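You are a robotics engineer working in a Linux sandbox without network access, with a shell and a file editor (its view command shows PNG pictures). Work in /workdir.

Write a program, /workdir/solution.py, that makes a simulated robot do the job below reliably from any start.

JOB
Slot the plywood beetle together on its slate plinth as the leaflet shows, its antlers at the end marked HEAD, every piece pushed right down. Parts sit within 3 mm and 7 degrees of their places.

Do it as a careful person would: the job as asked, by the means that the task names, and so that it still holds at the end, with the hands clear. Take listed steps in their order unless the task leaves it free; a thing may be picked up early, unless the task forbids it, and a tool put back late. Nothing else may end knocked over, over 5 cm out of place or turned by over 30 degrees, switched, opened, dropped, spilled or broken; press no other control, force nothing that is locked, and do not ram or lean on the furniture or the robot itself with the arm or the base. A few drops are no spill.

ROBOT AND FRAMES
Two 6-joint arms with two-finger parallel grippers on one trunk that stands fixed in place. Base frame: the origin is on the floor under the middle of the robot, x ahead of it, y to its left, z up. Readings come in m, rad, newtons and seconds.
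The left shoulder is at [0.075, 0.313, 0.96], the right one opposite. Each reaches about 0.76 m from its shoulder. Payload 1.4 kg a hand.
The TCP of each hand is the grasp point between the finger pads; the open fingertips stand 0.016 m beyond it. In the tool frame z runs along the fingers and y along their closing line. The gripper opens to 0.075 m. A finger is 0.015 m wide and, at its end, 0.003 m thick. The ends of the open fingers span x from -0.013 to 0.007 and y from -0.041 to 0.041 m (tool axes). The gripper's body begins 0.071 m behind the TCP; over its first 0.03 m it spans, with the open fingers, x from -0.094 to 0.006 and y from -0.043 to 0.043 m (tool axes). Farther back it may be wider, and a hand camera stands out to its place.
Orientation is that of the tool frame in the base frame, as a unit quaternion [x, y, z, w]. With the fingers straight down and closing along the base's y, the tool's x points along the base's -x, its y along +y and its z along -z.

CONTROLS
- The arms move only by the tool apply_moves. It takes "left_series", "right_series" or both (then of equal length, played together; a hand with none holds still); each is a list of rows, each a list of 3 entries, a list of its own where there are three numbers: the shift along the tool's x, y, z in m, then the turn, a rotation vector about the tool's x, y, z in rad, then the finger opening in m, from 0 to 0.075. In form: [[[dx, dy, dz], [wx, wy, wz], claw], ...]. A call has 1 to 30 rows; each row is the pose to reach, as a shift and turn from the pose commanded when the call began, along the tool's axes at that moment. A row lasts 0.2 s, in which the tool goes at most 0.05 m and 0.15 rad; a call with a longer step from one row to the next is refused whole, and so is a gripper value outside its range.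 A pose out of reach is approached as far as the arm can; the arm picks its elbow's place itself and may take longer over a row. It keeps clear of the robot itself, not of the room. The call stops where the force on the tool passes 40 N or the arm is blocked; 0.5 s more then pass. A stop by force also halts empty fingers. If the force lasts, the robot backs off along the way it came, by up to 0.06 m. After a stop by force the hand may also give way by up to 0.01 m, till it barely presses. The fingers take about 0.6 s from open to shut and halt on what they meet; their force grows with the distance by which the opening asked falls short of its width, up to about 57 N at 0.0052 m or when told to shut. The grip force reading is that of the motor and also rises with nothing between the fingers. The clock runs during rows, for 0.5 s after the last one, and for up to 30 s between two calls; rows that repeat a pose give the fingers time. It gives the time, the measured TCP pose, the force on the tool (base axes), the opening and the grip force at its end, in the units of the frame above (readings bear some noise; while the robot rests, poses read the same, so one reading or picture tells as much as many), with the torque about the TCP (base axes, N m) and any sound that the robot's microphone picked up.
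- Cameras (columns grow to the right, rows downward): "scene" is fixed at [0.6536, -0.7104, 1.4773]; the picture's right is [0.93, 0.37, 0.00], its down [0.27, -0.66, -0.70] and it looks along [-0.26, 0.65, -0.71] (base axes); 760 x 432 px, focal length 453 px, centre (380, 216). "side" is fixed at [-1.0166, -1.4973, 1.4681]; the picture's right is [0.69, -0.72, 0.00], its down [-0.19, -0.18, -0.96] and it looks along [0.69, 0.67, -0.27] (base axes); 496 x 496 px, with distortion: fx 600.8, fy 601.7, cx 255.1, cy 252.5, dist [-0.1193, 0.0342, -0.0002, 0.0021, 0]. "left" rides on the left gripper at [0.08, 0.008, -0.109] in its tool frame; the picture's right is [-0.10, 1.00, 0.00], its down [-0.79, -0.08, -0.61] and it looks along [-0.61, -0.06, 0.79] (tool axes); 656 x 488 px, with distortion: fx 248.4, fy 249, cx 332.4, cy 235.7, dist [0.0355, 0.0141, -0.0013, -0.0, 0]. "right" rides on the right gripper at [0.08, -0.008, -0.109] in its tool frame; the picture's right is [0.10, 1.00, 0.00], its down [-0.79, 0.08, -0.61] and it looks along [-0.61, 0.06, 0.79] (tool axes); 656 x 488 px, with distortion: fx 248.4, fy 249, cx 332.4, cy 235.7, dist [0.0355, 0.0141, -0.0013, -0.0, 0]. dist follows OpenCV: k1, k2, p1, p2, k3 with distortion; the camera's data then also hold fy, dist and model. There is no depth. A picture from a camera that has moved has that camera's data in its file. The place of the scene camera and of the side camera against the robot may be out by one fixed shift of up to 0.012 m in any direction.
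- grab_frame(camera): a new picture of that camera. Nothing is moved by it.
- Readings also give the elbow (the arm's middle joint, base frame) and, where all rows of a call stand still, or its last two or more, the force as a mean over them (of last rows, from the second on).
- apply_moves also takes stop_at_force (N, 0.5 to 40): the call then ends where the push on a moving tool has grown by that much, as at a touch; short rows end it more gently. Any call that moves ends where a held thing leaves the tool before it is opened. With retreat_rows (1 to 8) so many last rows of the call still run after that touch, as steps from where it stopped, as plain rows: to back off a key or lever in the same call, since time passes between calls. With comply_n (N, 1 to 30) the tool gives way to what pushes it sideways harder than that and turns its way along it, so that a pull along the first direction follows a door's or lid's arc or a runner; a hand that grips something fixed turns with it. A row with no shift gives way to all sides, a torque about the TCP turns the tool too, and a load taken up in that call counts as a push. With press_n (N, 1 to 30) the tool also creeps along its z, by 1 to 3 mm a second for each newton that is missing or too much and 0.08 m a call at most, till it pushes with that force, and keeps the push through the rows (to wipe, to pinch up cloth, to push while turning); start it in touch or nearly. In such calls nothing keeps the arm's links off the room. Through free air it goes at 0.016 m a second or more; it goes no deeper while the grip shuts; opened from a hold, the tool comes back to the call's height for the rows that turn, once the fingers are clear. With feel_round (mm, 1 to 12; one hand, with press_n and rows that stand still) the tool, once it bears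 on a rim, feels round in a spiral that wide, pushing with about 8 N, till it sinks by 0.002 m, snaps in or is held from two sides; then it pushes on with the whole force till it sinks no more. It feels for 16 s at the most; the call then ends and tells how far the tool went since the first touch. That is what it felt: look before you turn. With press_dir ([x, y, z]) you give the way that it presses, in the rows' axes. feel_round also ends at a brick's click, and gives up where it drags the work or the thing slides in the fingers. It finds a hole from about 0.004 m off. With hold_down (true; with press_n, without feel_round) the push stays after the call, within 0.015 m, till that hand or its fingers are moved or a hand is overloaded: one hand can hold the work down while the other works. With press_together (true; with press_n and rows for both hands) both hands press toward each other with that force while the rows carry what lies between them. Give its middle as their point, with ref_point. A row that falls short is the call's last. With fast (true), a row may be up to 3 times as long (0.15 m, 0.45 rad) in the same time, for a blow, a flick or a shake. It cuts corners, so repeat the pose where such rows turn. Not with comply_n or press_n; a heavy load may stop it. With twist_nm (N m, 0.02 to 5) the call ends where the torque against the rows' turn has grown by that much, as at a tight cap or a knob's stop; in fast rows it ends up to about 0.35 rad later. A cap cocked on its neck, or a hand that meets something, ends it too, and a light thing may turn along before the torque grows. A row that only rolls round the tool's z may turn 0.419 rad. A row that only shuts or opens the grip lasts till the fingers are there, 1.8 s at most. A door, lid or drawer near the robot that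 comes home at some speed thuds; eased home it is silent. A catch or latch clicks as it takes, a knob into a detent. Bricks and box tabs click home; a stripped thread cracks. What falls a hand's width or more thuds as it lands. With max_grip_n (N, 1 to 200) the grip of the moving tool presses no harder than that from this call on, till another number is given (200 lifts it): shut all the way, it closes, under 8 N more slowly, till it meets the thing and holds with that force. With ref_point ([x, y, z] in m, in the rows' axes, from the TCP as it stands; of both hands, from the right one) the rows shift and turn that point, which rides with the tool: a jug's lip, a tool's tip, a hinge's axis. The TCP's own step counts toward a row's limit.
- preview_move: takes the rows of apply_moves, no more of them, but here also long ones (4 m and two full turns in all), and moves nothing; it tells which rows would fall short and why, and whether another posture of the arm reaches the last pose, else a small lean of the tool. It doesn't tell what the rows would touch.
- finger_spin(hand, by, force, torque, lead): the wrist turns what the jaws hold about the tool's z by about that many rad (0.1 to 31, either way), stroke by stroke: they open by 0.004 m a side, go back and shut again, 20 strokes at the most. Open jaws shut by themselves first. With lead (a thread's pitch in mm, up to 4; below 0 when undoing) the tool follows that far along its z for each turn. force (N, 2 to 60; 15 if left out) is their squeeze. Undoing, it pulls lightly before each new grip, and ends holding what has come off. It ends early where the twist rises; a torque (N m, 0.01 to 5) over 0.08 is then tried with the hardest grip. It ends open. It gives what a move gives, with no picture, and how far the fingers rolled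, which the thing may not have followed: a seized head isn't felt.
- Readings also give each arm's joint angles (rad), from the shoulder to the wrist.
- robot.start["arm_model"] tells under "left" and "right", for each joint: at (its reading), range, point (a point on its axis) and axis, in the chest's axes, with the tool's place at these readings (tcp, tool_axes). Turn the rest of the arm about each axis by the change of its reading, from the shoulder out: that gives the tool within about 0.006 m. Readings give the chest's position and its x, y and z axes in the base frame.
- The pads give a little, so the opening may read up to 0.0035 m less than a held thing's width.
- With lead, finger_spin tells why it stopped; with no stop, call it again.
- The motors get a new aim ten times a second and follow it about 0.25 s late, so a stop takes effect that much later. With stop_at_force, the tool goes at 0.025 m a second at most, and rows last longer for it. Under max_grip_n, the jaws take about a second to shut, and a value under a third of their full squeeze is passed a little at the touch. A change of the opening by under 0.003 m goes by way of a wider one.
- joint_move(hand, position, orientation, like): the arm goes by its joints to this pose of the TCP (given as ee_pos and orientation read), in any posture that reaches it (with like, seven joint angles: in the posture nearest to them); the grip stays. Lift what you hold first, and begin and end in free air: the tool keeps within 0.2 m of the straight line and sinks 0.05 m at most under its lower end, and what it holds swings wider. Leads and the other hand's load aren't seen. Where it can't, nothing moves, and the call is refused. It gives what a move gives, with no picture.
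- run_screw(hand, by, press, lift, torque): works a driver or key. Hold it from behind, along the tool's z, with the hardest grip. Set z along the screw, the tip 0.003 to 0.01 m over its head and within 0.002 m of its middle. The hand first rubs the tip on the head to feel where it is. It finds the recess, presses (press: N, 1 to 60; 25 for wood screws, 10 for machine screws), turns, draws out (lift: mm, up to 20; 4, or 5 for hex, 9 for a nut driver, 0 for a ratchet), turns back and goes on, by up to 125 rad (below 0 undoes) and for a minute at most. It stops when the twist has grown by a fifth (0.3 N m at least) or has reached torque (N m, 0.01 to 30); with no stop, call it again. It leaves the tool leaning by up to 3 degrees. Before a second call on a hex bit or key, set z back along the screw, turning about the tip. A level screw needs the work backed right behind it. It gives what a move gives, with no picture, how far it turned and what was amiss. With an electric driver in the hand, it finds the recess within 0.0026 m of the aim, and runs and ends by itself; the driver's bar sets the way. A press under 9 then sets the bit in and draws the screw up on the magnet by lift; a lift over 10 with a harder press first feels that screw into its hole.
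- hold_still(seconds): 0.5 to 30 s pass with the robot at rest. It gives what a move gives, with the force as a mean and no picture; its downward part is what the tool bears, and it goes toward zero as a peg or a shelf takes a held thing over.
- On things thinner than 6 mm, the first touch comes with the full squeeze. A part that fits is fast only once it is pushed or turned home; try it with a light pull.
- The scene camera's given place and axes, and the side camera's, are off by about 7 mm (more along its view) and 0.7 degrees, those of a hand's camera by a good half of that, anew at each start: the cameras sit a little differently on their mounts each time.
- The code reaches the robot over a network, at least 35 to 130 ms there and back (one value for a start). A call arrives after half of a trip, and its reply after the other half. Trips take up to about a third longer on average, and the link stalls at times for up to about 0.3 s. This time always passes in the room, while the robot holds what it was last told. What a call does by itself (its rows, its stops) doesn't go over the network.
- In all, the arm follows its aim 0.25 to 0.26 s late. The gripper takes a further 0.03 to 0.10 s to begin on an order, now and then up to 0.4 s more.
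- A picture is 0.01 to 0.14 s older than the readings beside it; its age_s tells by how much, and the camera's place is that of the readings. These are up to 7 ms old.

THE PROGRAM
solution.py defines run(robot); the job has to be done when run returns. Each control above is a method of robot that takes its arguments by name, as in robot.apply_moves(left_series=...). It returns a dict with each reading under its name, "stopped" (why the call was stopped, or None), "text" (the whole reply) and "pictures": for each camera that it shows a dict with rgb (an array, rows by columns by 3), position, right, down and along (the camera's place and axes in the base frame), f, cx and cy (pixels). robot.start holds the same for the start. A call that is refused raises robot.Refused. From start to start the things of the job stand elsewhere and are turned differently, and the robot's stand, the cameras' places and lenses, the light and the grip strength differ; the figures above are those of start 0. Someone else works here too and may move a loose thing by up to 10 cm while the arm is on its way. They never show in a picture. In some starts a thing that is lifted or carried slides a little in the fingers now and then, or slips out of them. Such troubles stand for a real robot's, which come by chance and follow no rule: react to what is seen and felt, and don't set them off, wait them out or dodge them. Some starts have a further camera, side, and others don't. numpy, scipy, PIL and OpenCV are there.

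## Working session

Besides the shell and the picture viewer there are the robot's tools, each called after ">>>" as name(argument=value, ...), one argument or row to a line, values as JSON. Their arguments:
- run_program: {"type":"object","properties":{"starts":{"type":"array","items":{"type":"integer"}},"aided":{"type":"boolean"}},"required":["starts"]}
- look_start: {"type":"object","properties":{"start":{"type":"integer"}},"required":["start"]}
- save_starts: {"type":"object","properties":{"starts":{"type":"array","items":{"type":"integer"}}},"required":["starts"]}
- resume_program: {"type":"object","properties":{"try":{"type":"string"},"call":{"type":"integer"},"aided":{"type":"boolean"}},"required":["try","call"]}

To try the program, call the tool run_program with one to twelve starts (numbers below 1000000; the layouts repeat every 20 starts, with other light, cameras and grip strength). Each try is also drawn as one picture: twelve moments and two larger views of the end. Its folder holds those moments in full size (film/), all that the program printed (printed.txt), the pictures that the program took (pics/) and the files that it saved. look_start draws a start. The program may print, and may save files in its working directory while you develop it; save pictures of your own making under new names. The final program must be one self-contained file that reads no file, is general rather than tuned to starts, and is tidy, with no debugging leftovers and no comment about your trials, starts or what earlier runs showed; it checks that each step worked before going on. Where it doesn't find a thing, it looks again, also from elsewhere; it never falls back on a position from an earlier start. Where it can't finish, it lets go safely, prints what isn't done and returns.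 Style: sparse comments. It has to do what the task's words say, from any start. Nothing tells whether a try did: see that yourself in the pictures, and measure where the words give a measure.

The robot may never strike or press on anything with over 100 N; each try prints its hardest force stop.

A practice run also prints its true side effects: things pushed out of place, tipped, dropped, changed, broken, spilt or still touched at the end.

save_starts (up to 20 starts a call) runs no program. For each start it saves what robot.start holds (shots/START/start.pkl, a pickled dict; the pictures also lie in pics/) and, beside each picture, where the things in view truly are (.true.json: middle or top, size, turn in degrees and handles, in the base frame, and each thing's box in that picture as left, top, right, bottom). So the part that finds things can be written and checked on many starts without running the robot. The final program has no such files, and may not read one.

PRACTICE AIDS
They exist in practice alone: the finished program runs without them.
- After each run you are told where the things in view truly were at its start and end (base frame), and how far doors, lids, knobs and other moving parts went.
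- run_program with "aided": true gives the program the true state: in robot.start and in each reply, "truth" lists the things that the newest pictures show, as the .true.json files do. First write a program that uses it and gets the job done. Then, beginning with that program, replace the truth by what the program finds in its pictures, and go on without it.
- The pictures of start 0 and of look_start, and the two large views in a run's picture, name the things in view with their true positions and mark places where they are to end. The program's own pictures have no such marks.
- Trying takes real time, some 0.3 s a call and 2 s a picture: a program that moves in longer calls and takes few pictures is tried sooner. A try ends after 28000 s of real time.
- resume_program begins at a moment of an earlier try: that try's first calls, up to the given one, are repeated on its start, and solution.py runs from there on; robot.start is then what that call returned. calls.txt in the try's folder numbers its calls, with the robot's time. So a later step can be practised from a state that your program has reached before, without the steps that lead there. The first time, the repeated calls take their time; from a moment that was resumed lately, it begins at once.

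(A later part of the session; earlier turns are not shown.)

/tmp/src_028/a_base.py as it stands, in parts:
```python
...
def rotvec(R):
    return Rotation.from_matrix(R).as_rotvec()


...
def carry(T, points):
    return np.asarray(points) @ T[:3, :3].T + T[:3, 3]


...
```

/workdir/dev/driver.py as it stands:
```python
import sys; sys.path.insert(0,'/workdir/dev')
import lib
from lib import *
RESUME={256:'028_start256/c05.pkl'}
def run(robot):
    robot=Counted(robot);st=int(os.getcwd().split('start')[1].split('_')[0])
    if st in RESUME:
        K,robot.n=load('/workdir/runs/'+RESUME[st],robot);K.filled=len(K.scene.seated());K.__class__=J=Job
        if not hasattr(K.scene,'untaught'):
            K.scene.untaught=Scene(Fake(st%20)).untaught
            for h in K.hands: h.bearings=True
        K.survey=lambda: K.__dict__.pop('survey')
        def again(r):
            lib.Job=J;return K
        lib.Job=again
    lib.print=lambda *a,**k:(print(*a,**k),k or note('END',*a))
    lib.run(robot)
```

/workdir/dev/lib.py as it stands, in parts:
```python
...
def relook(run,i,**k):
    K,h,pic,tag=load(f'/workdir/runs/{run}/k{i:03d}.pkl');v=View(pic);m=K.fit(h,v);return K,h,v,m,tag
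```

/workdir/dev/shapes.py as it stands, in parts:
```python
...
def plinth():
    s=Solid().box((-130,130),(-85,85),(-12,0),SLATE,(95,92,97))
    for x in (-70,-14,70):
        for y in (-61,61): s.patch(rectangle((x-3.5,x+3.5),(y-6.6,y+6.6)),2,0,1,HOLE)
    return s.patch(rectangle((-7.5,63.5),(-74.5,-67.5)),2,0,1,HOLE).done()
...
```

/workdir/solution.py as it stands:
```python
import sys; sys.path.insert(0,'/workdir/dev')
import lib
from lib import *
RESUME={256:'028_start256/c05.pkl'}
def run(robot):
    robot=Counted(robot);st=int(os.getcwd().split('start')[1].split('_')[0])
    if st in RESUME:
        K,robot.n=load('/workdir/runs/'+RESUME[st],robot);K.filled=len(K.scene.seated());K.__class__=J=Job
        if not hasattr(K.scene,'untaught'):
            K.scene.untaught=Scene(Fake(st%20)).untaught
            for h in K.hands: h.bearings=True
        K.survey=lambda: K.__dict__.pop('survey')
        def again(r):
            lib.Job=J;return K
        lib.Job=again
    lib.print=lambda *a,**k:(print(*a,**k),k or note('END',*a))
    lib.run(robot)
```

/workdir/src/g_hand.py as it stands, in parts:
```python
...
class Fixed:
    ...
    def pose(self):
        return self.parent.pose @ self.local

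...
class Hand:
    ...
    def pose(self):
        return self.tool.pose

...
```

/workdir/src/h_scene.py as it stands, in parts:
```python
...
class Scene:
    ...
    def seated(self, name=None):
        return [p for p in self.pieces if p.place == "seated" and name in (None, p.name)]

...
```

View /workdir/pics/a.png

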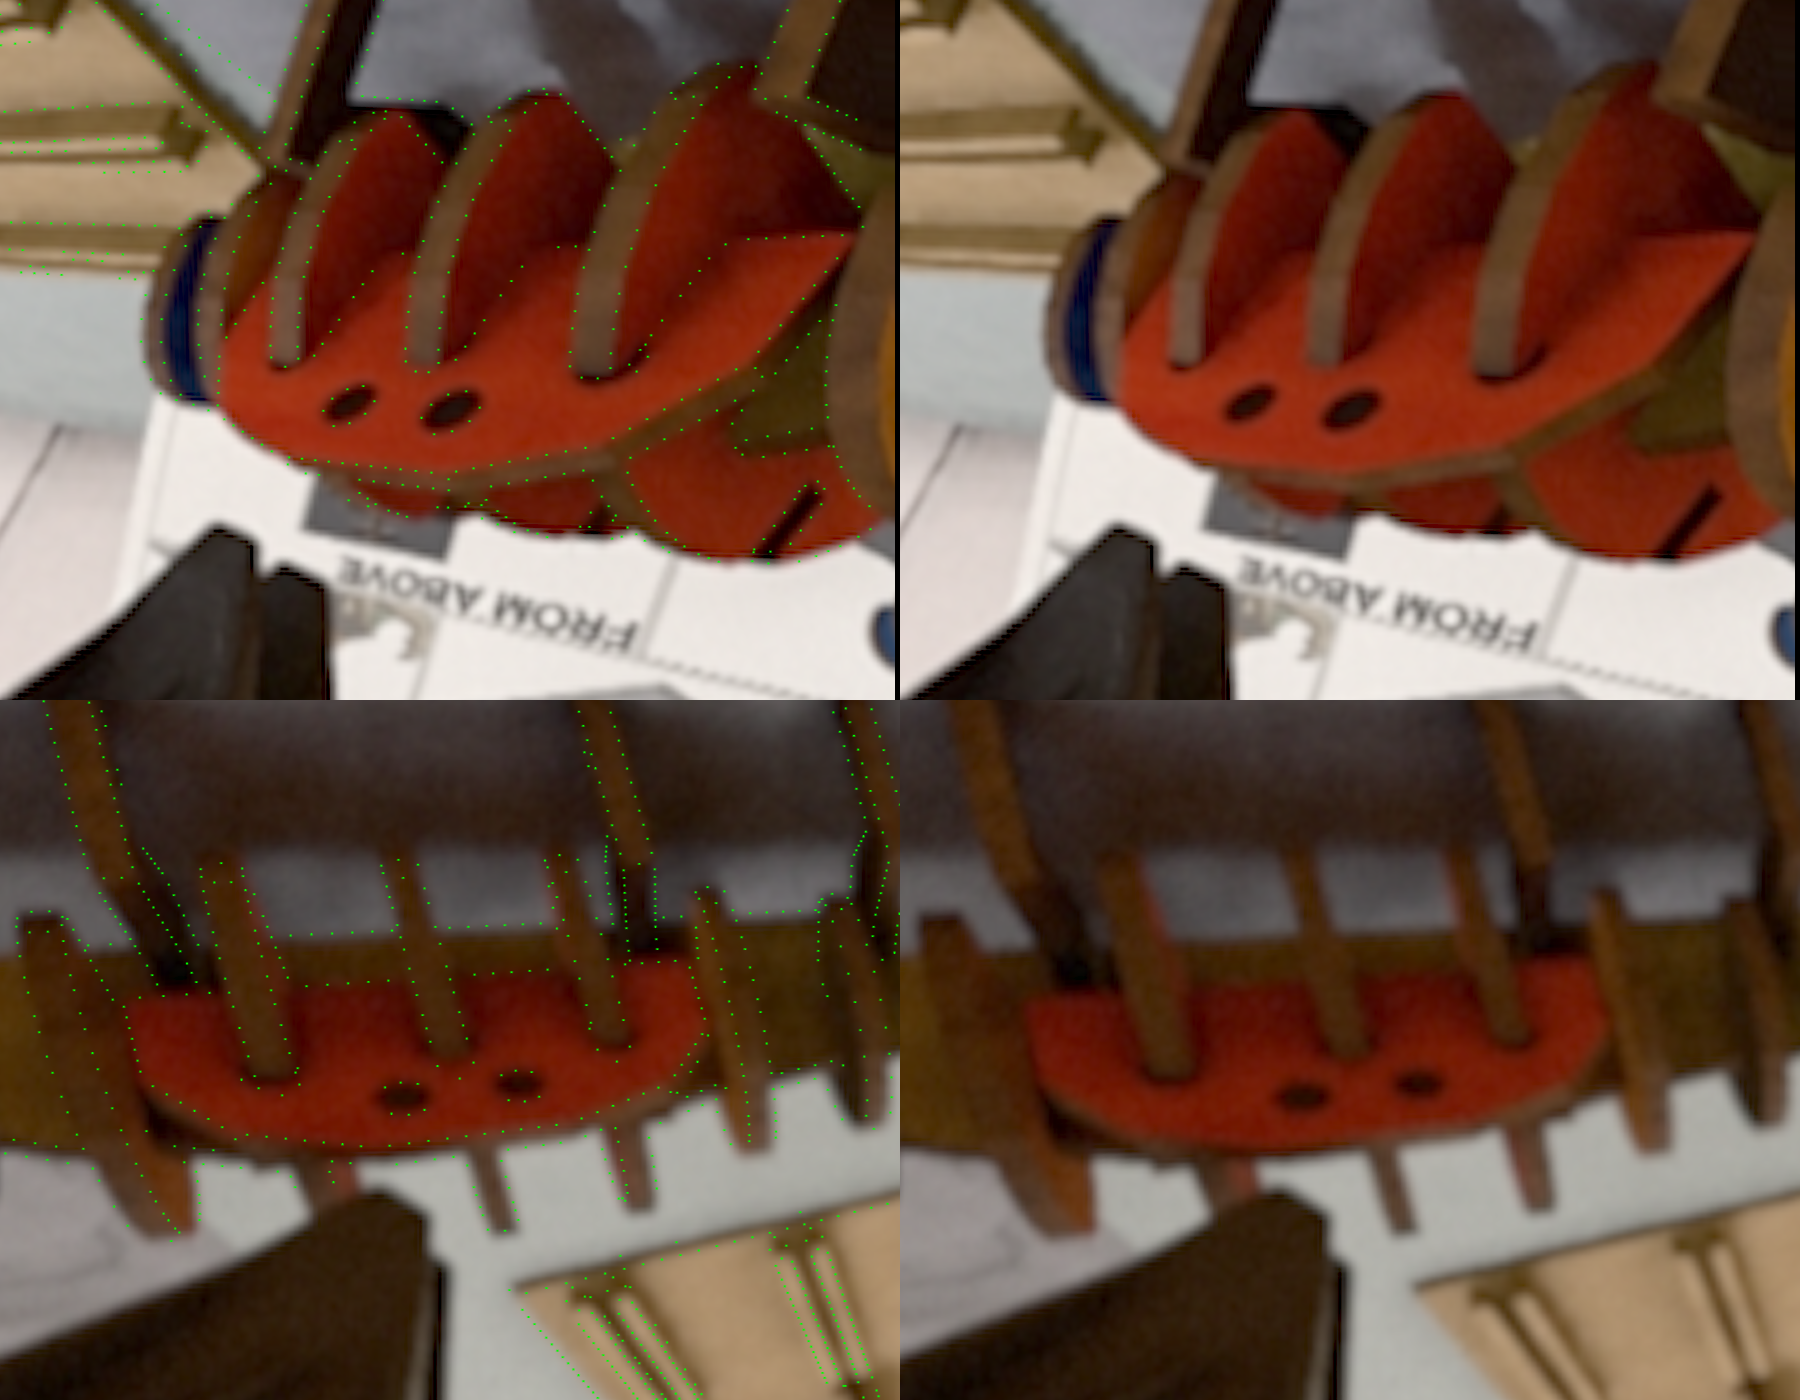

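```bash
cd /workdir/dev; cat > fin.py <<'EOF'
from lib import *
for run in sorted(r for r in os.listdir('/workdir/runs') if any(r.startswith(a) for a in sys.argv[1:])):
    if not os.path.exists(f'/workdir/runs/{run}/c16.pkl'): continue
    i=max(int(f[1:4]) for f in os.listdir(f'/workdir/runs/{run}') if f[0]=='k' and f.endswith('pkl'))
    K,h,v,m,tag=relook(run,i);S=K.scene;out=[]
    for p in S.seated():
        d=inv(S.plinth.pose@p.seat)@p.pose;c=np.array([0,0,p.kind.height*MM/2])
        out.append((np.linalg.norm(rotvec(d[:3,:3]))/DEG,np.linalg.norm(carry(d,c)-c)/MM,p.name,rotvec(d[:3,:3])/DEG))
    print(run,tag,'|',*['%s %.1f %s'%(o[2],o[0],o[3].round(1)) for o in sorted(out,key=lambda o:-o[0])[:2]],'|',*['%s %.1fmm'%(o[2],o[1]) for o in sorted(out,key=lambda o:-o[1])[:2]])
EOF
python fin.py 027 028
```

```text
027_start220 inspect | large rib 2.8 [-0.1 -0.2 -2.8] large rib 2.2 [-0.3  0.  -2.2] | wing case 1.2mm wing case 1.0mm
027_start221 inspect | wing case 1.1 [1.1 0.1 0.4] name plate 1.0 [-1.  0.  0.] | head piece 0.8mm large rib 0.7mm
027_start222 inspect | name plate 2.6 [ 2.6 -0.  -0. ] antlers 1.2 [-0.1  0.3  1.2] | wing case 1.2mm name plate 1.1mm
027_start225 inspect | name plate 2.8 [2.8 0.  0. ] wing case 1.1 [ 1.1  0.  -0.3] | name plate 1.2mm head piece 0.9mm
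027_start229 inspect | name plate 2.3 [ 2.3 -0.   0.1] large rib 1.2 [-0.   0.3 -1.2] | antlers 1.3mm name plate 1.1mm
027_start230 inspect | tail rib 1.9 [ 0.6 -0.   1.8] wing case 1.3 [ 1.3 -0.1 -0.2] | wing case 1.1mm head piece 0.7mm
027_start232 inspect | name plate 2.8 [2.8 0.  0. ] wing case 1.3 [ 1.3  0.1 -0.1] | name plate 1.2mm antlers 1.0mm
027_start239 inspect | name plate 2.1 [ 2.1 -0.  -0. ] wing case 0.7 [ 0.7 -0.2  0.1] | name plate 0.9mm wing case 0.9mm
028_start243 inspect | name plate 3.1 [ 3.1  0.1 -0. ] large rib 1.1 [-0.1 -0.3  1.1] | name plate 1.2mm antlers 1.1mm
028_start244 inspect | large rib 2.0 [0.1 0.2 1.9] large rib 1.7 [-0.1  0.8  1.5] | wing case 1.3mm tail rib 1.0mm
028_start246 inspect | name plate 1.4 [ 1.4 -0.  -0. ] large rib 0.9 [ 0.  -0.4  0.8] | antlers 0.8mm wing case 0.8mm
028_start247 inspect | name plate 2.2 [-2.2  0.  -0.1] wing case 1.3 [ 1.3  0.2 -0. ] | large rib 1.5mm wing case 1.4mm
028_start248 inspect | large rib 1.0 [-0.2  0.1  1. ] large rib 0.8 [0.1 0.2 0.8] | wing case 1.6mm tail rib 1.4mm
028_start251 inspect | tail rib 0.7 [-0.7 -0.2 -0.1] large rib 0.7 [-0.2 -0.2  0.7] | wing case 0.8mm tail rib 0.7mm
028_start254 inspect | middle rib 5.1 [-0.1  0.2 -5.1] tail rib 4.6 [-0.2 -0.3 -4.6] | name plate 1.2mm antlers 0.9mm
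028_start255 inspect | tail rib 4.2 [-0.4 -0.5 -4.2] name plate 2.8 [ 2.8 -0.  -0. ] | wing case 1.3mm name plate 1.3mm
028_start257 inspect | antlers 3.6 [0.  0.2 3.6] name plate 2.1 [2.1 0.  0. ] | name plate 1.0mm head piece 0.6mm
028_start258 inspect | name plate 2.7 [2.7 0.  0. ] antlers 0.7 [-0.1  0.1  0.7] | wing case 1.2mm name plate 1.2mm
```

```bash
cd /workdir; awk '/=====/{n++} n==15' runs/028_start248/log.txt | cut -c1-130 | grep -v "LOOK\|refit\|watch" | head -70
```

```text
1887 ===== wing case right True cost 1.5 lean 0 tilt 0 [14.  0. 48.] 
1903 grasp miss [-1.2  1.2 -2. ] [-0.4  0.2  0.   0.   0.   0. ]
1906 in [-0.9  1.   0.9] [-0.9  0.8  1.4]
1909 width 0.0049
1962 peck [ 1.2 -0.2 20.8  0.5 -5.   1.9] [ 0.6 -0.8  1.3] [-0.2  0.1  0.   0.   0.   0. ]
1968 down [-1.2 -0.8 10.6 -2.  -1.8  0.8] [ 0.8 -0.7  3.1]
1973 down [-1.6 -1.3  9.3 -3.1  2.8 -1.2] [4.2 1.3 7.3]
1978 pressed [  0.3  -8.6   2.8 -23.8  -2.6   1.3] [-6.7 -3.1 12.1]
1990 seen [ -0.7  -3.1   8.7 -14.1   7.8  -0.4]
1996 pressed [  0.9  -4.8   4.3 -21.6   1.7   0.5] [ 2.   1.4 13.1]
2008 seen [-0.4 -1.7  8.4 -8.5 13.3 -1. ]
2021 peck [ -0.   -7.    6.5 -22.8   6.2   2.2] [6.1 1.1 6.9] [-0.6  0.2  0.   0.   0.   0. ]
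2024 nudge [  0.4  -7.6   5.8 -27.2   5.5   2.1] [ 1.6 -0.1  7.2]
2038 seen [  0.7  -7.2   6.  -27.4   1.2   4.2]
2064 peck [-0.2  1.7 23.1  0.8 -2.4  0.6] [-0.1 -1.3  0.8] [-1.8  0.2  0.   0.   0.   0.9]
2069 down [-1.6  0.7 19.4 -2.8  5.3  1.9] [4.9 1.7 7.4]
2073 down [-2.2  0.3 18.7  3.3 11.1  0.3] [3.4 1.2 7.8]
2080 pressed [-0.7 -2.9 14.6 -0.9  7.8  2.3] [ 2.9 -0.1 15.4]
2091 seen [-0.7 -1.3 19.1 11.8 16.5  5.5]
2118 peck [-0.6 -2.4 17.8 -6.8  6.5  1.4] [4.4 0.2 7.2] [-0.7  0.7  0.   0.   0.   0.9]
2122 nudge [ -0.2  -4.2  11.4 -10.1   3.8   1.6] [-3.7 -2.6  2.7]
2126 down [  0.   -5.8   9.4 -15.9   4.7   1.6] [-1.6 -1.   6.3]
2141 peck [ 0.3  1.1 21.2 -1.7 -4.   2.6] [ 0.6 -1.3  2.1] [-1.7  0.9  0.   0.   0.   0.9]
2147 down [ 0.3 -1.1 10.8 -8.5 -1.9  2.5] [ 3.  -0.3  3.4]
2152 down [  0.7  -4.7   7.6 -18.5  -2.4   2.3] [2.6 1.5 8.1]
2156 down [  1.2  -4.7   7.5 -21.4  -2.1   0.5] [-7.1 -3.8  5.1]
2161 pressed [  4.5 -13.3  -0.1 -53.7 -12.2   1.6] [ 0.6  0.8 12.1]
2172 seen [ -0.1 -11.2   3.6 -45.3   0.5  -0.6]
2208 peck [-0.2  3.8 22.6 -2.  -4.4 -0.3] [ 0.2 -0.6  1.9] [-3.3  0.8  0.   0.   0.   0.9]
2213 down [-1.2  1.1 18.7 -6.9  1.9 -0.5] [6.8 2.  9.2]
2217 down [ -0.3  -5.6   9.  -22.3   5.5  -2. ] [-4.3 -1.1  2.8]
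2233 peck [ 0.5  1.4 21.7 -2.7 -2.8  2.4] [ 0.5 -0.6  1.4] [-1.8  1.   0.   0.   0.   0.9]
2238 down [  0.4  -3.1  10.9 -12.4  -0.5   2.1] [ 1.3 -0.5  1.9]
2244 down [ -0.3  -5.4   8.  -19.2   1.8   2.1] [-0.9 -1.2  4.9]
2258 peck [ 1.   1.7 21.5  1.2 -4.6  0.9] [ 1.4 -1.1  1.2] [-2.4  0.8  0.   0.   0.   0.9]
2263 down [  0.   -3.4  10.6 -12.7  -3.4   2.3] [ 1.2 -0.4  3.2]
2269 down [ -0.5  -7.    6.2 -25.   -0.7   2.3] [ 1.1 -1.3  6.9]
2285 peck [ 0.1  1.7 20.9 -4.  -1.3 -0.6] [-0.2 -1.2  0.8] [-2.9  0.4  0.   0.   0.   0.9]
2292 down [ -0.3  -2.3  10.7 -15.   -0.2   0.4] [-1.4 -1.3  1.8]
2297 down [ -0.4  -6.3   6.5 -27.6   3.    0.1] [ 1.6 -0.9  5.9]
2312 peck [-0.1  2.4 22.4 -2.8 -5.7  2.6] [ 1.1 -1.3  1.3] [-3.1  0.6  0.   0.   0.   0.9]
2316 down [  0.2  -2.3  10.8 -15.3  -3.1   0.6] [0.6 0.  3.3]
2322 down [ -0.6  -5.9   6.7 -25.   -0.7   2.1] [ 1.3 -0.6  6.3]
2338 peck [-0.1  2.6 22.   1.5 -1.9 -2. ] [ 0.2 -0.1  1.2] [-3.1  0.5  0.   0.   0.   0.9]
2344 down [-1.2  0.4 18.8 -3.3  4.5 -2.2] [3.8 1.6 7.1]
2348 down [ -0.2  -4.4   9.3 -17.8   6.4  -3.8] [-0.1 -0.2  3.3]
2353 down [  0.3  -6.5   6.3 -25.8   7.5  -3.2] [0.3 0.7 6.3]
2370 peck [-0.3  2.8 22.2 -1.  -1.6 -0.3] [ 0.6 -1.2  2. ] [-2.9  0.9  0.   0.   0.   0.9]
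2376 down [ -0.4  -2.8  11.9 -14.8   2.8  -0.8] [-0.9  0.1  2.5]
2381 down [ -0.2  -6.7   7.4 -26.1   4.4  -1.1] [0.5 0.3 6.2]
2396 peck [ 0.4  2.7 21.4 -4.2 -4.1  2.4] [-0.2 -1.   2.6] [-2.8  1.2  0.   0.   0.   0.9]
2400 down [ 0.3  0.7  9.8 -6.6 -1.   2.2] [ 1.2 -0.3  4.3]
2407 down [  0.1  -4.6   5.6 -20.6   0.4   1.9] [4.2 1.2 6.9]
2410 down [  0.   -4.6   5.6 -20.7   0.4   0.4] [-6.8 -4.5  4.2]
2415 pressed [  1.7 -11.5  -0.7 -42.5  -6.5   2.4] [ 1.4  0.5 12.4]
2425 seen [  0.3  -9.4   4.7 -33.1   4.1  -1.9]
2458 peck [ 0.6  2.5 22.5 -0.  -0.1 -0.2] [ 1.1 -0.9  0.8] [-2.9  0.9  0.   0.   0.   0.9]
2463 down [ -0.3  -2.1  12.8 -14.    1.3   1.9] [ 0.7 -0.5  2.8]
2469 down [ -0.4  -6.8   7.4 -26.6   4.6   0.3] [ 0.5 -0.2  5.4]
2531 grasp miss [ 0.2 -0.7 -1.9] [-1.2  0.4  0.   0.   0.   0.4]
2535 set down [ 0.   0.4 -0.3 -2.8  0.2  1. ] [-0.6 -0.9  3.5]
```

```bash
cd /workdir; dev/sm 028 | cut -c1-420; awk '/=====/{n++} n>=1 && n<=6' runs/028_start258/log.txt | cut -c1-150 | grep "LOOK\|refit\|====" | head -50
```

```text
== 028_start243 2164 s  16 call 455 cpu 85
leg p2 w1 | leg p2 w1 R | leg p3 w3 R R | spine p1 w0 | large p1 w0 | large p1 w0 | large p1 w0 | middle p1 w0 R | middle p1 w0 | neck p1 w0 R | tail p1 w0 | antlers p1 w0 | head p1 w0 R | wing p1 w0 R | wing p1 w0 R | name p1 w5 R R | 
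2164 END The beetle is built, with every piece right down.
== 028_start244 2139 s  16 call 465 cpu 78
leg p1 w3 | leg p3 w6 R | leg p2 w3 R | spine p1 w0 | large p1 w0 | large p1 w0 | large p1 w0 | middle p1 w0 | middle p1 w0 R R | neck p1 w0 R | tail p1 w0 R R | antlers p1 w0 | head p1 w0 R | wing p1 w0 R | wing p1 w0 R | name p1 w1 R R R R R | 
2139 END The beetle is built, with every piece right down.
== 028_start246 2259 s  16 call 474 cpu 85
leg p1 w3 | leg p2 w5 | leg p3 w8 R | spine p1 w0 | large p1 w0 | large p1 w0 | large p1 w0 R | middle p1 w0 R | middle p1 w0 R | neck p1 w0 R | tail p1 w0 R | antlers p1 w0 | head p1 w0 R | wing p1 w0 R R | wing p1 w0 R R | name p2 w5 R R R R R | 
2259 END The beetle is built, with every piece right down.
== 028_start247 2742 s  16 call 593 cpu 128
leg p1 w0 R | leg p1 w1 R | leg p1 w0 R | spine/3 p1 w0 | large p1 w0 | large p1 w0 | large/6 p1 w0 R | middle p1 w0 | middle p1 w0 R | neck p1 w0 R | tail p1 w0 R R | antlers/6 p1 w0 R | head p0 w0 R | head p0 w0 R | head p1 w0 | wing p3 w0 | wing p1 w0 R R | wing p1 w0 R | name(relay) p0 w0 | name p1 w5 R R R R R | 
1817 !! out of reach
2248 !! out of reach
2742 END The beetle is built, with every piece right down.
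== 028_start248 3084 s  16 call 622 cpu 145
leg p1 w1 R | leg p2 w2 R R R | leg p1 w0 R | spine/6 p1 w0 | large p1 w0 | large p1 w0 R | large p1 w0 | middle p1 w0 | middle/3 p1 w0 | neck p1 w0 R | tail(relay) p0 w0 R | tail p1 w0 R | antlers/9 p1 w0 R | head p1 w0 R | wing p14 w0 R R R R R R | wing p3 w2 R R | wing p1 w0 R | name p1 w3 R R R R R R R | 
3084 END The beetle is built, with every piece right down.
== 028_start251 2127 s  16 call 469 cpu 90
leg p2 w4 R R | leg p1 w3 R | leg/6 p1 w2 R | spine p1 w0 | large p1 w0 R | large p1 w0 | large p1 w0 | middle p1 w0 | middle p1 w0 | neck p1 w0 R | tail p1 w0 | antlers p1 w0 | head p1 w0 | wing p1 w0 R R | wing p1 w0 R R R | name p2 w6 R R R | 
2127 END The beetle is built, with every piece right down.
== 028_start253  307 s  0 call 33 cpu 41
leg p0 w0 R R R R | 
 307 END Stopped: the leg arch is not to be found. Not done: leg arch, leg arch, leg arch, spine, large rib, large rib, large rib, middle rib, middle 
== 028_start254 2122 s  16 call 439 cpu 95
leg p1 w1 R R R | leg p1 w3 R | leg p1 w4 | spine p1 w0 | large p1 w0 R | large p1 w0 | large p1 w0 | middle p1 w0 R | middle p1 w0 | neck p1 w0 R | tail p1 w0 R | antlers p1 w0 | head p1 w0 R | wing p1 w0 R R | wing p1 w0 R R | name p1 w1 R | 
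2122 END The beetle is built, with every piece right down.
== 028_start255 2036 s  16 call 438 cpu 81
leg p1 w2 R | leg p1 w2 | leg p2 w5 | spine p1 w0 | large p1 w0 | large p1 w0 R | large/3 p1 w0 | middle p1 w0 | middle p1 w0 | neck p1 w0 | tail p1 w0 | antlers p1 w0 | head p1 w0 R | wing p1 w0 R | wing p1 w0 R | name p1 w0 R R | 
2036 END The beetle is built, with every piece right down.
== 028_start256 2113 s  5 call 388 cpu 97
leg p14 w44 R R R R R R R R R R R R R R | leg p2 w2 | leg p1 w0 R | leg p3 w5 R | spine/6 p2 w0 | large p2 w0 | large p0 w0 R R | 
2072 !! apply_moves 397 heard: thud stopped in row 20 (left hand): the held thing left the tool; the commanded pose is now the measured one
2072 !! slipped large rib
2113 END Stopped: the large rib is not to be found. Not done: large rib, large rib, middle rib, middle rib, neck shield, tail rib, antlers, head piece
== 028_start257 2307 s  16 call 503 cpu 91
leg p1 w2 R | leg p1 w0 R R | leg p1 w3 R | spine/9 p1 w0 | large p1 w0 | large p1 w0 R | large/6 p1 w0 | middle p1 w0 | middle p1 w0 R | neck p1 w0 | tail p1 w0 R | antlers/9 p1 w0 | head p1 w0 | wing p1 w0 R R | wing p1 w0 R | name p3 w8 R R R R R R | 
1606 !! apply_moves 349 left hand out of reach, approached as far as the arm can: row 8 (row 8: the arm would meet the other arm; shor
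1609 !! held up [ 179.   227.  -269.1  767.5  283.1 2719.1]
2307 END The beetle is built, with every piece right down.
== 028_start258 2434 s  16 call 494 cpu 126
leg p3 w7 R R R | leg p2 w2 | leg p2 w0 R R R R R R | spine p1 w0 | large p1 w0 R | large p2 w0 | large p1 w0 | middle p1 w0 R | middle p2 w0 R | neck p1 w0 R | tail p1 w1 R | antlers p1 w0 | head p1 w0 R | wing p1 w1 R | wing p1 w0 | name p1 w5 R | 
2434 END The beetle is built, with every piece right down.
 156 ===== leg arch right True cost 0.7 lean 0 tilt -6 [ 6.9  0.  46.5] 
 180 LOOK 1 r grasp 0.60/1615
 248 refit plinth 55.7 0.17 [ 8.2 -2.6 -1.5  0.6 -0.5 32.2]
 255 refit leg arch 42.4 0.43 [-8.2  0.   1.1  1.7 65.8 -1.8]
 255 LOOK 2 l observe 0.37/1532 held 0.43/135 [-5.9  0.   1.   0.9 10.5 -1.7] rack 0.16/372 leg arch 0.08/60 plinth 0.14/262 true [ -0.9 -33.3  -1.6]
 274 refit plinth 260.7 0.57 [-4.7 -1.4  1.  -0.1  0.7  7.4]
 274 LOOK 3 r observe 0.42/1638 held 0.58/135 [ 3.8 -0.  -2.6  4.3 15.6  3.3] rack 0.28/341 large rib 0.10/81 large rib 0.10/88 antlers 0.02/45 true [
 298 LOOK 4 r enter 0.42/1480 held 0.56/136 [ 3.7  0.  -2.4  4.7 14.9  3.3] rack 0.26/353 large rib 0.10/80 large rib 0.08/59 antlers 0.05/41 true [  
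 327 LOOK 5 l enter 0.40/1557 held 0.42/144 [ 2.1 -0.  -2.3  4.9 20.9  2.9] rack 0.19/416 leg arch 0.10/63 plinth 0.32/223 true [  2.4 -31.4  -1.4]
 333 LOOK 6 r enter 0.45/1384 held 0.55/133 [ 1.9  0.  -2.2  5.6 20.8  2.7] rack 0.29/324 large rib 0.13/79 large rib 0.07/60 true [  2.4 -31.4  -1.1]
 371 LOOK 7 r enter 0.46/1406 held 0.56/133 [ 1.9  0.  -1.9  4.9 19.8  2.4] rack 0.28/347 large rib 0.13/81 large rib 0.06/58 antlers 0.08/41 true [  
 398 LOOK 8 l settled 0.42/1532 held 0.44/125 [ 1.2 -0.  -2.3  4.9 38.4  2.2] rack 0.19/424 leg arch 0.05/58 true [  2.4 -29.9  -1.4]
 415 LOOK 9 l stays 0.45/1599 rack 0.22/444 leg arch 0.07/61
 416 ===== leg arch right True cost 0.9 lean 0 tilt -12 [ 3.7  0.  46.2] 
 426 LOOK 10 r grasp 0.56/1667
 504 LOOK 11 l observe 0.51/947 held 0.44/53 [-1.7  0.  -1.2 -1.2 25.1 -0.5] rack 0.21/85 true [  3.1 -29.9  -0.7]
 512 LOOK 12 r observe 0.33/1884 held 0.56/149 [-1.7  0.  -1.2 -1.2 25.1 -0.5] rack 0.35/555 middle rib 0.29/41 middle rib 0.26/71 large rib 0.10/126 
 539 LOOK 13 r enter 0.50/1716 held 0.67/144 [ 0.1  0.  -0.1  4.3  9.1 -0.2] leg arch 0.19/279 true [  1.3 -28.5   0.7]
 572 LOOK 14 l enter 0.56/881 held 0.63/77 [ 0.3  0.1 -0.3  4.2 -0.9 -0.3] true [  0.8 -28.3   0. ]
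 581 LOOK 15 r enter 0.52/1692 held 0.63/147 [ 0.3  0.1  0.   3.9 -1.6 -0.5] leg arch 0.19/282 true [  0.7 -27.9   0.1]
 627 LOOK 16 l settled 0.58/873 held 0.59/68 [-0.3  0.1  0.1  3.9  9.8 -0.5] true [  1.3 -29.   -0.4]
 640 LOOK 17 l stays 0.56/999
 641 ===== leg arch right True cost 0.7 lean 0 tilt 0 [ 6.  0. 47.] 
 658 LOOK 18 r grasp 0.54/1630
 717 refit plinth 35.0 0.15 [ 71.2  -6.2   0.3  -0.1  -2.4 221.7]
 720 refit leg arch 31.8 0.48 [  7.3   0.  -28.8  -2.1  21.4  -3.8]
 720 LOOK 19 l observe 0.17/1075 held 0.48/129 [0. 0. 0. 0. 0. 0.] rack 0.14/279 spine 0.05/56 plinth 0.12/193 leg arch 0.12/190 leg arch 0.15/196 tru
 736 LOOK 20 r observe 0.61/2113 held 0.68/122 [-0.8  0.   1.3  2.1 35.   0.4] true [-12.1 -29.5  -2.1]
 758 refit plinth 56.7 0.31 [-22.1  -9.6  -0.9   1.   -0.7 -16.7]
 760 refit leg arch 18.8 0.45 [  3.4   0.1  -9.3  -0.4 -52.6  -2. ]
 760 LOOK 21 l enter 0.32/988 held 0.45/118 [-0.8  0.   1.3  2.1 35.   0.4] rack 0.14/315 leg arch 0.34/131 true [-11.7 -30.6  -1.5]
 779 LOOK 22 r enter 0.60/1980 held 0.62/122 [-0.8  0.   2.6  1.9 38.5 -0.4] true [-11.2 -30.   -2.6]
 818 refit plinth 70.3 0.33 [-23.3 -10.8  -1.    2.7  -2.2 -15.5]
 820 refit leg arch 47.5 0.48 [ 2.  -0.  -8.4 -0.1  9.9  0.1]
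 820 LOOK 23 l settled 0.36/971 held 0.48/107 [ 0.   0.  -6.4  1.8 53.3 -0.6] rack 0.18/327 leg arch 0.31/134 true [-13.4 -29.3   9.1]
 842 LOOK 24 l stays 0.37/1041 rack 0.18/358 spine 0.05/46 leg arch 0.31/135
 843 ===== spine right True cost 0.2 lean 0 tilt 0 [10.  0. 54.] 
 857 LOOK 25 r grasp 0.50/1602
 915 LOOK 26 l observe 0.60/1329 held 0.65/214 [ 3.5 -0.1 -3.7  2.3  9.8  2. ] leg arch 0.22/64 leg arch 0.33/64 true [-10.2 -25.5   3.6]
 922 LOOK 27 r observe 0.54/815 held 0.48/177 [ 2.4 -0.  -3.3  1.4  2.   1.8] true [ -9.4 -26.6   3.5]
 953 LOOK 28 l settled 0.63/1323 held 0.63/191 [ 2.4  0.  -3.   1.8  7.4  1.5] true [ -8.2 -28.4   2.6]
 963 LOOK 29 l stays 0.64/1379
 964 ===== large rib left True cost 0.4 lean 0 tilt 6 [13.2  0.  46.6] 
 977 LOOK 30 l grasp 0.57/1128
1065 refit large rib 62.7 0.55 [-0.2  0.1 12.   1.7 62.1 -1.4]
1065 LOOK 31 r observe 0.61/857 held 0.55/99 [ 1.7  0.1 14.1  1.6 22.2 -0.4] true [ -5.  -25.4  -0.5]
1073 LOOK 32 l observe 0.46/2714 held 0.48/111 [ 0.2  0.3  3.  -3.5 11.4 -7.6] rack 0.25/1029 wing case 0.06/51 true [ -3.3 -29.4   2.7]
1121 LOOK 33 r settled 0.57/671 held 0.64/81 [ 0.8  0.3  4.3 -2.9 18.3 -7.3] true [ -3.5 -30.4   2.9]
1134 LOOK 34 r stays 0.58/896
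1134 ===== large rib left True cost 0.5 lean 0 tilt -12 [-12.6   0.   46.6] 
```

```bash
cd /workdir/dev; sed -i "s/^RESUME=.*/RESUME={}/" driver.py; cp driver.py ../solution.py; sed -i 's/^        note("trials".*\n//' ../src/h_scene.py; sed -i '/note("trials"/d' ../src/h_scene.py
```

```text
(no output)
```

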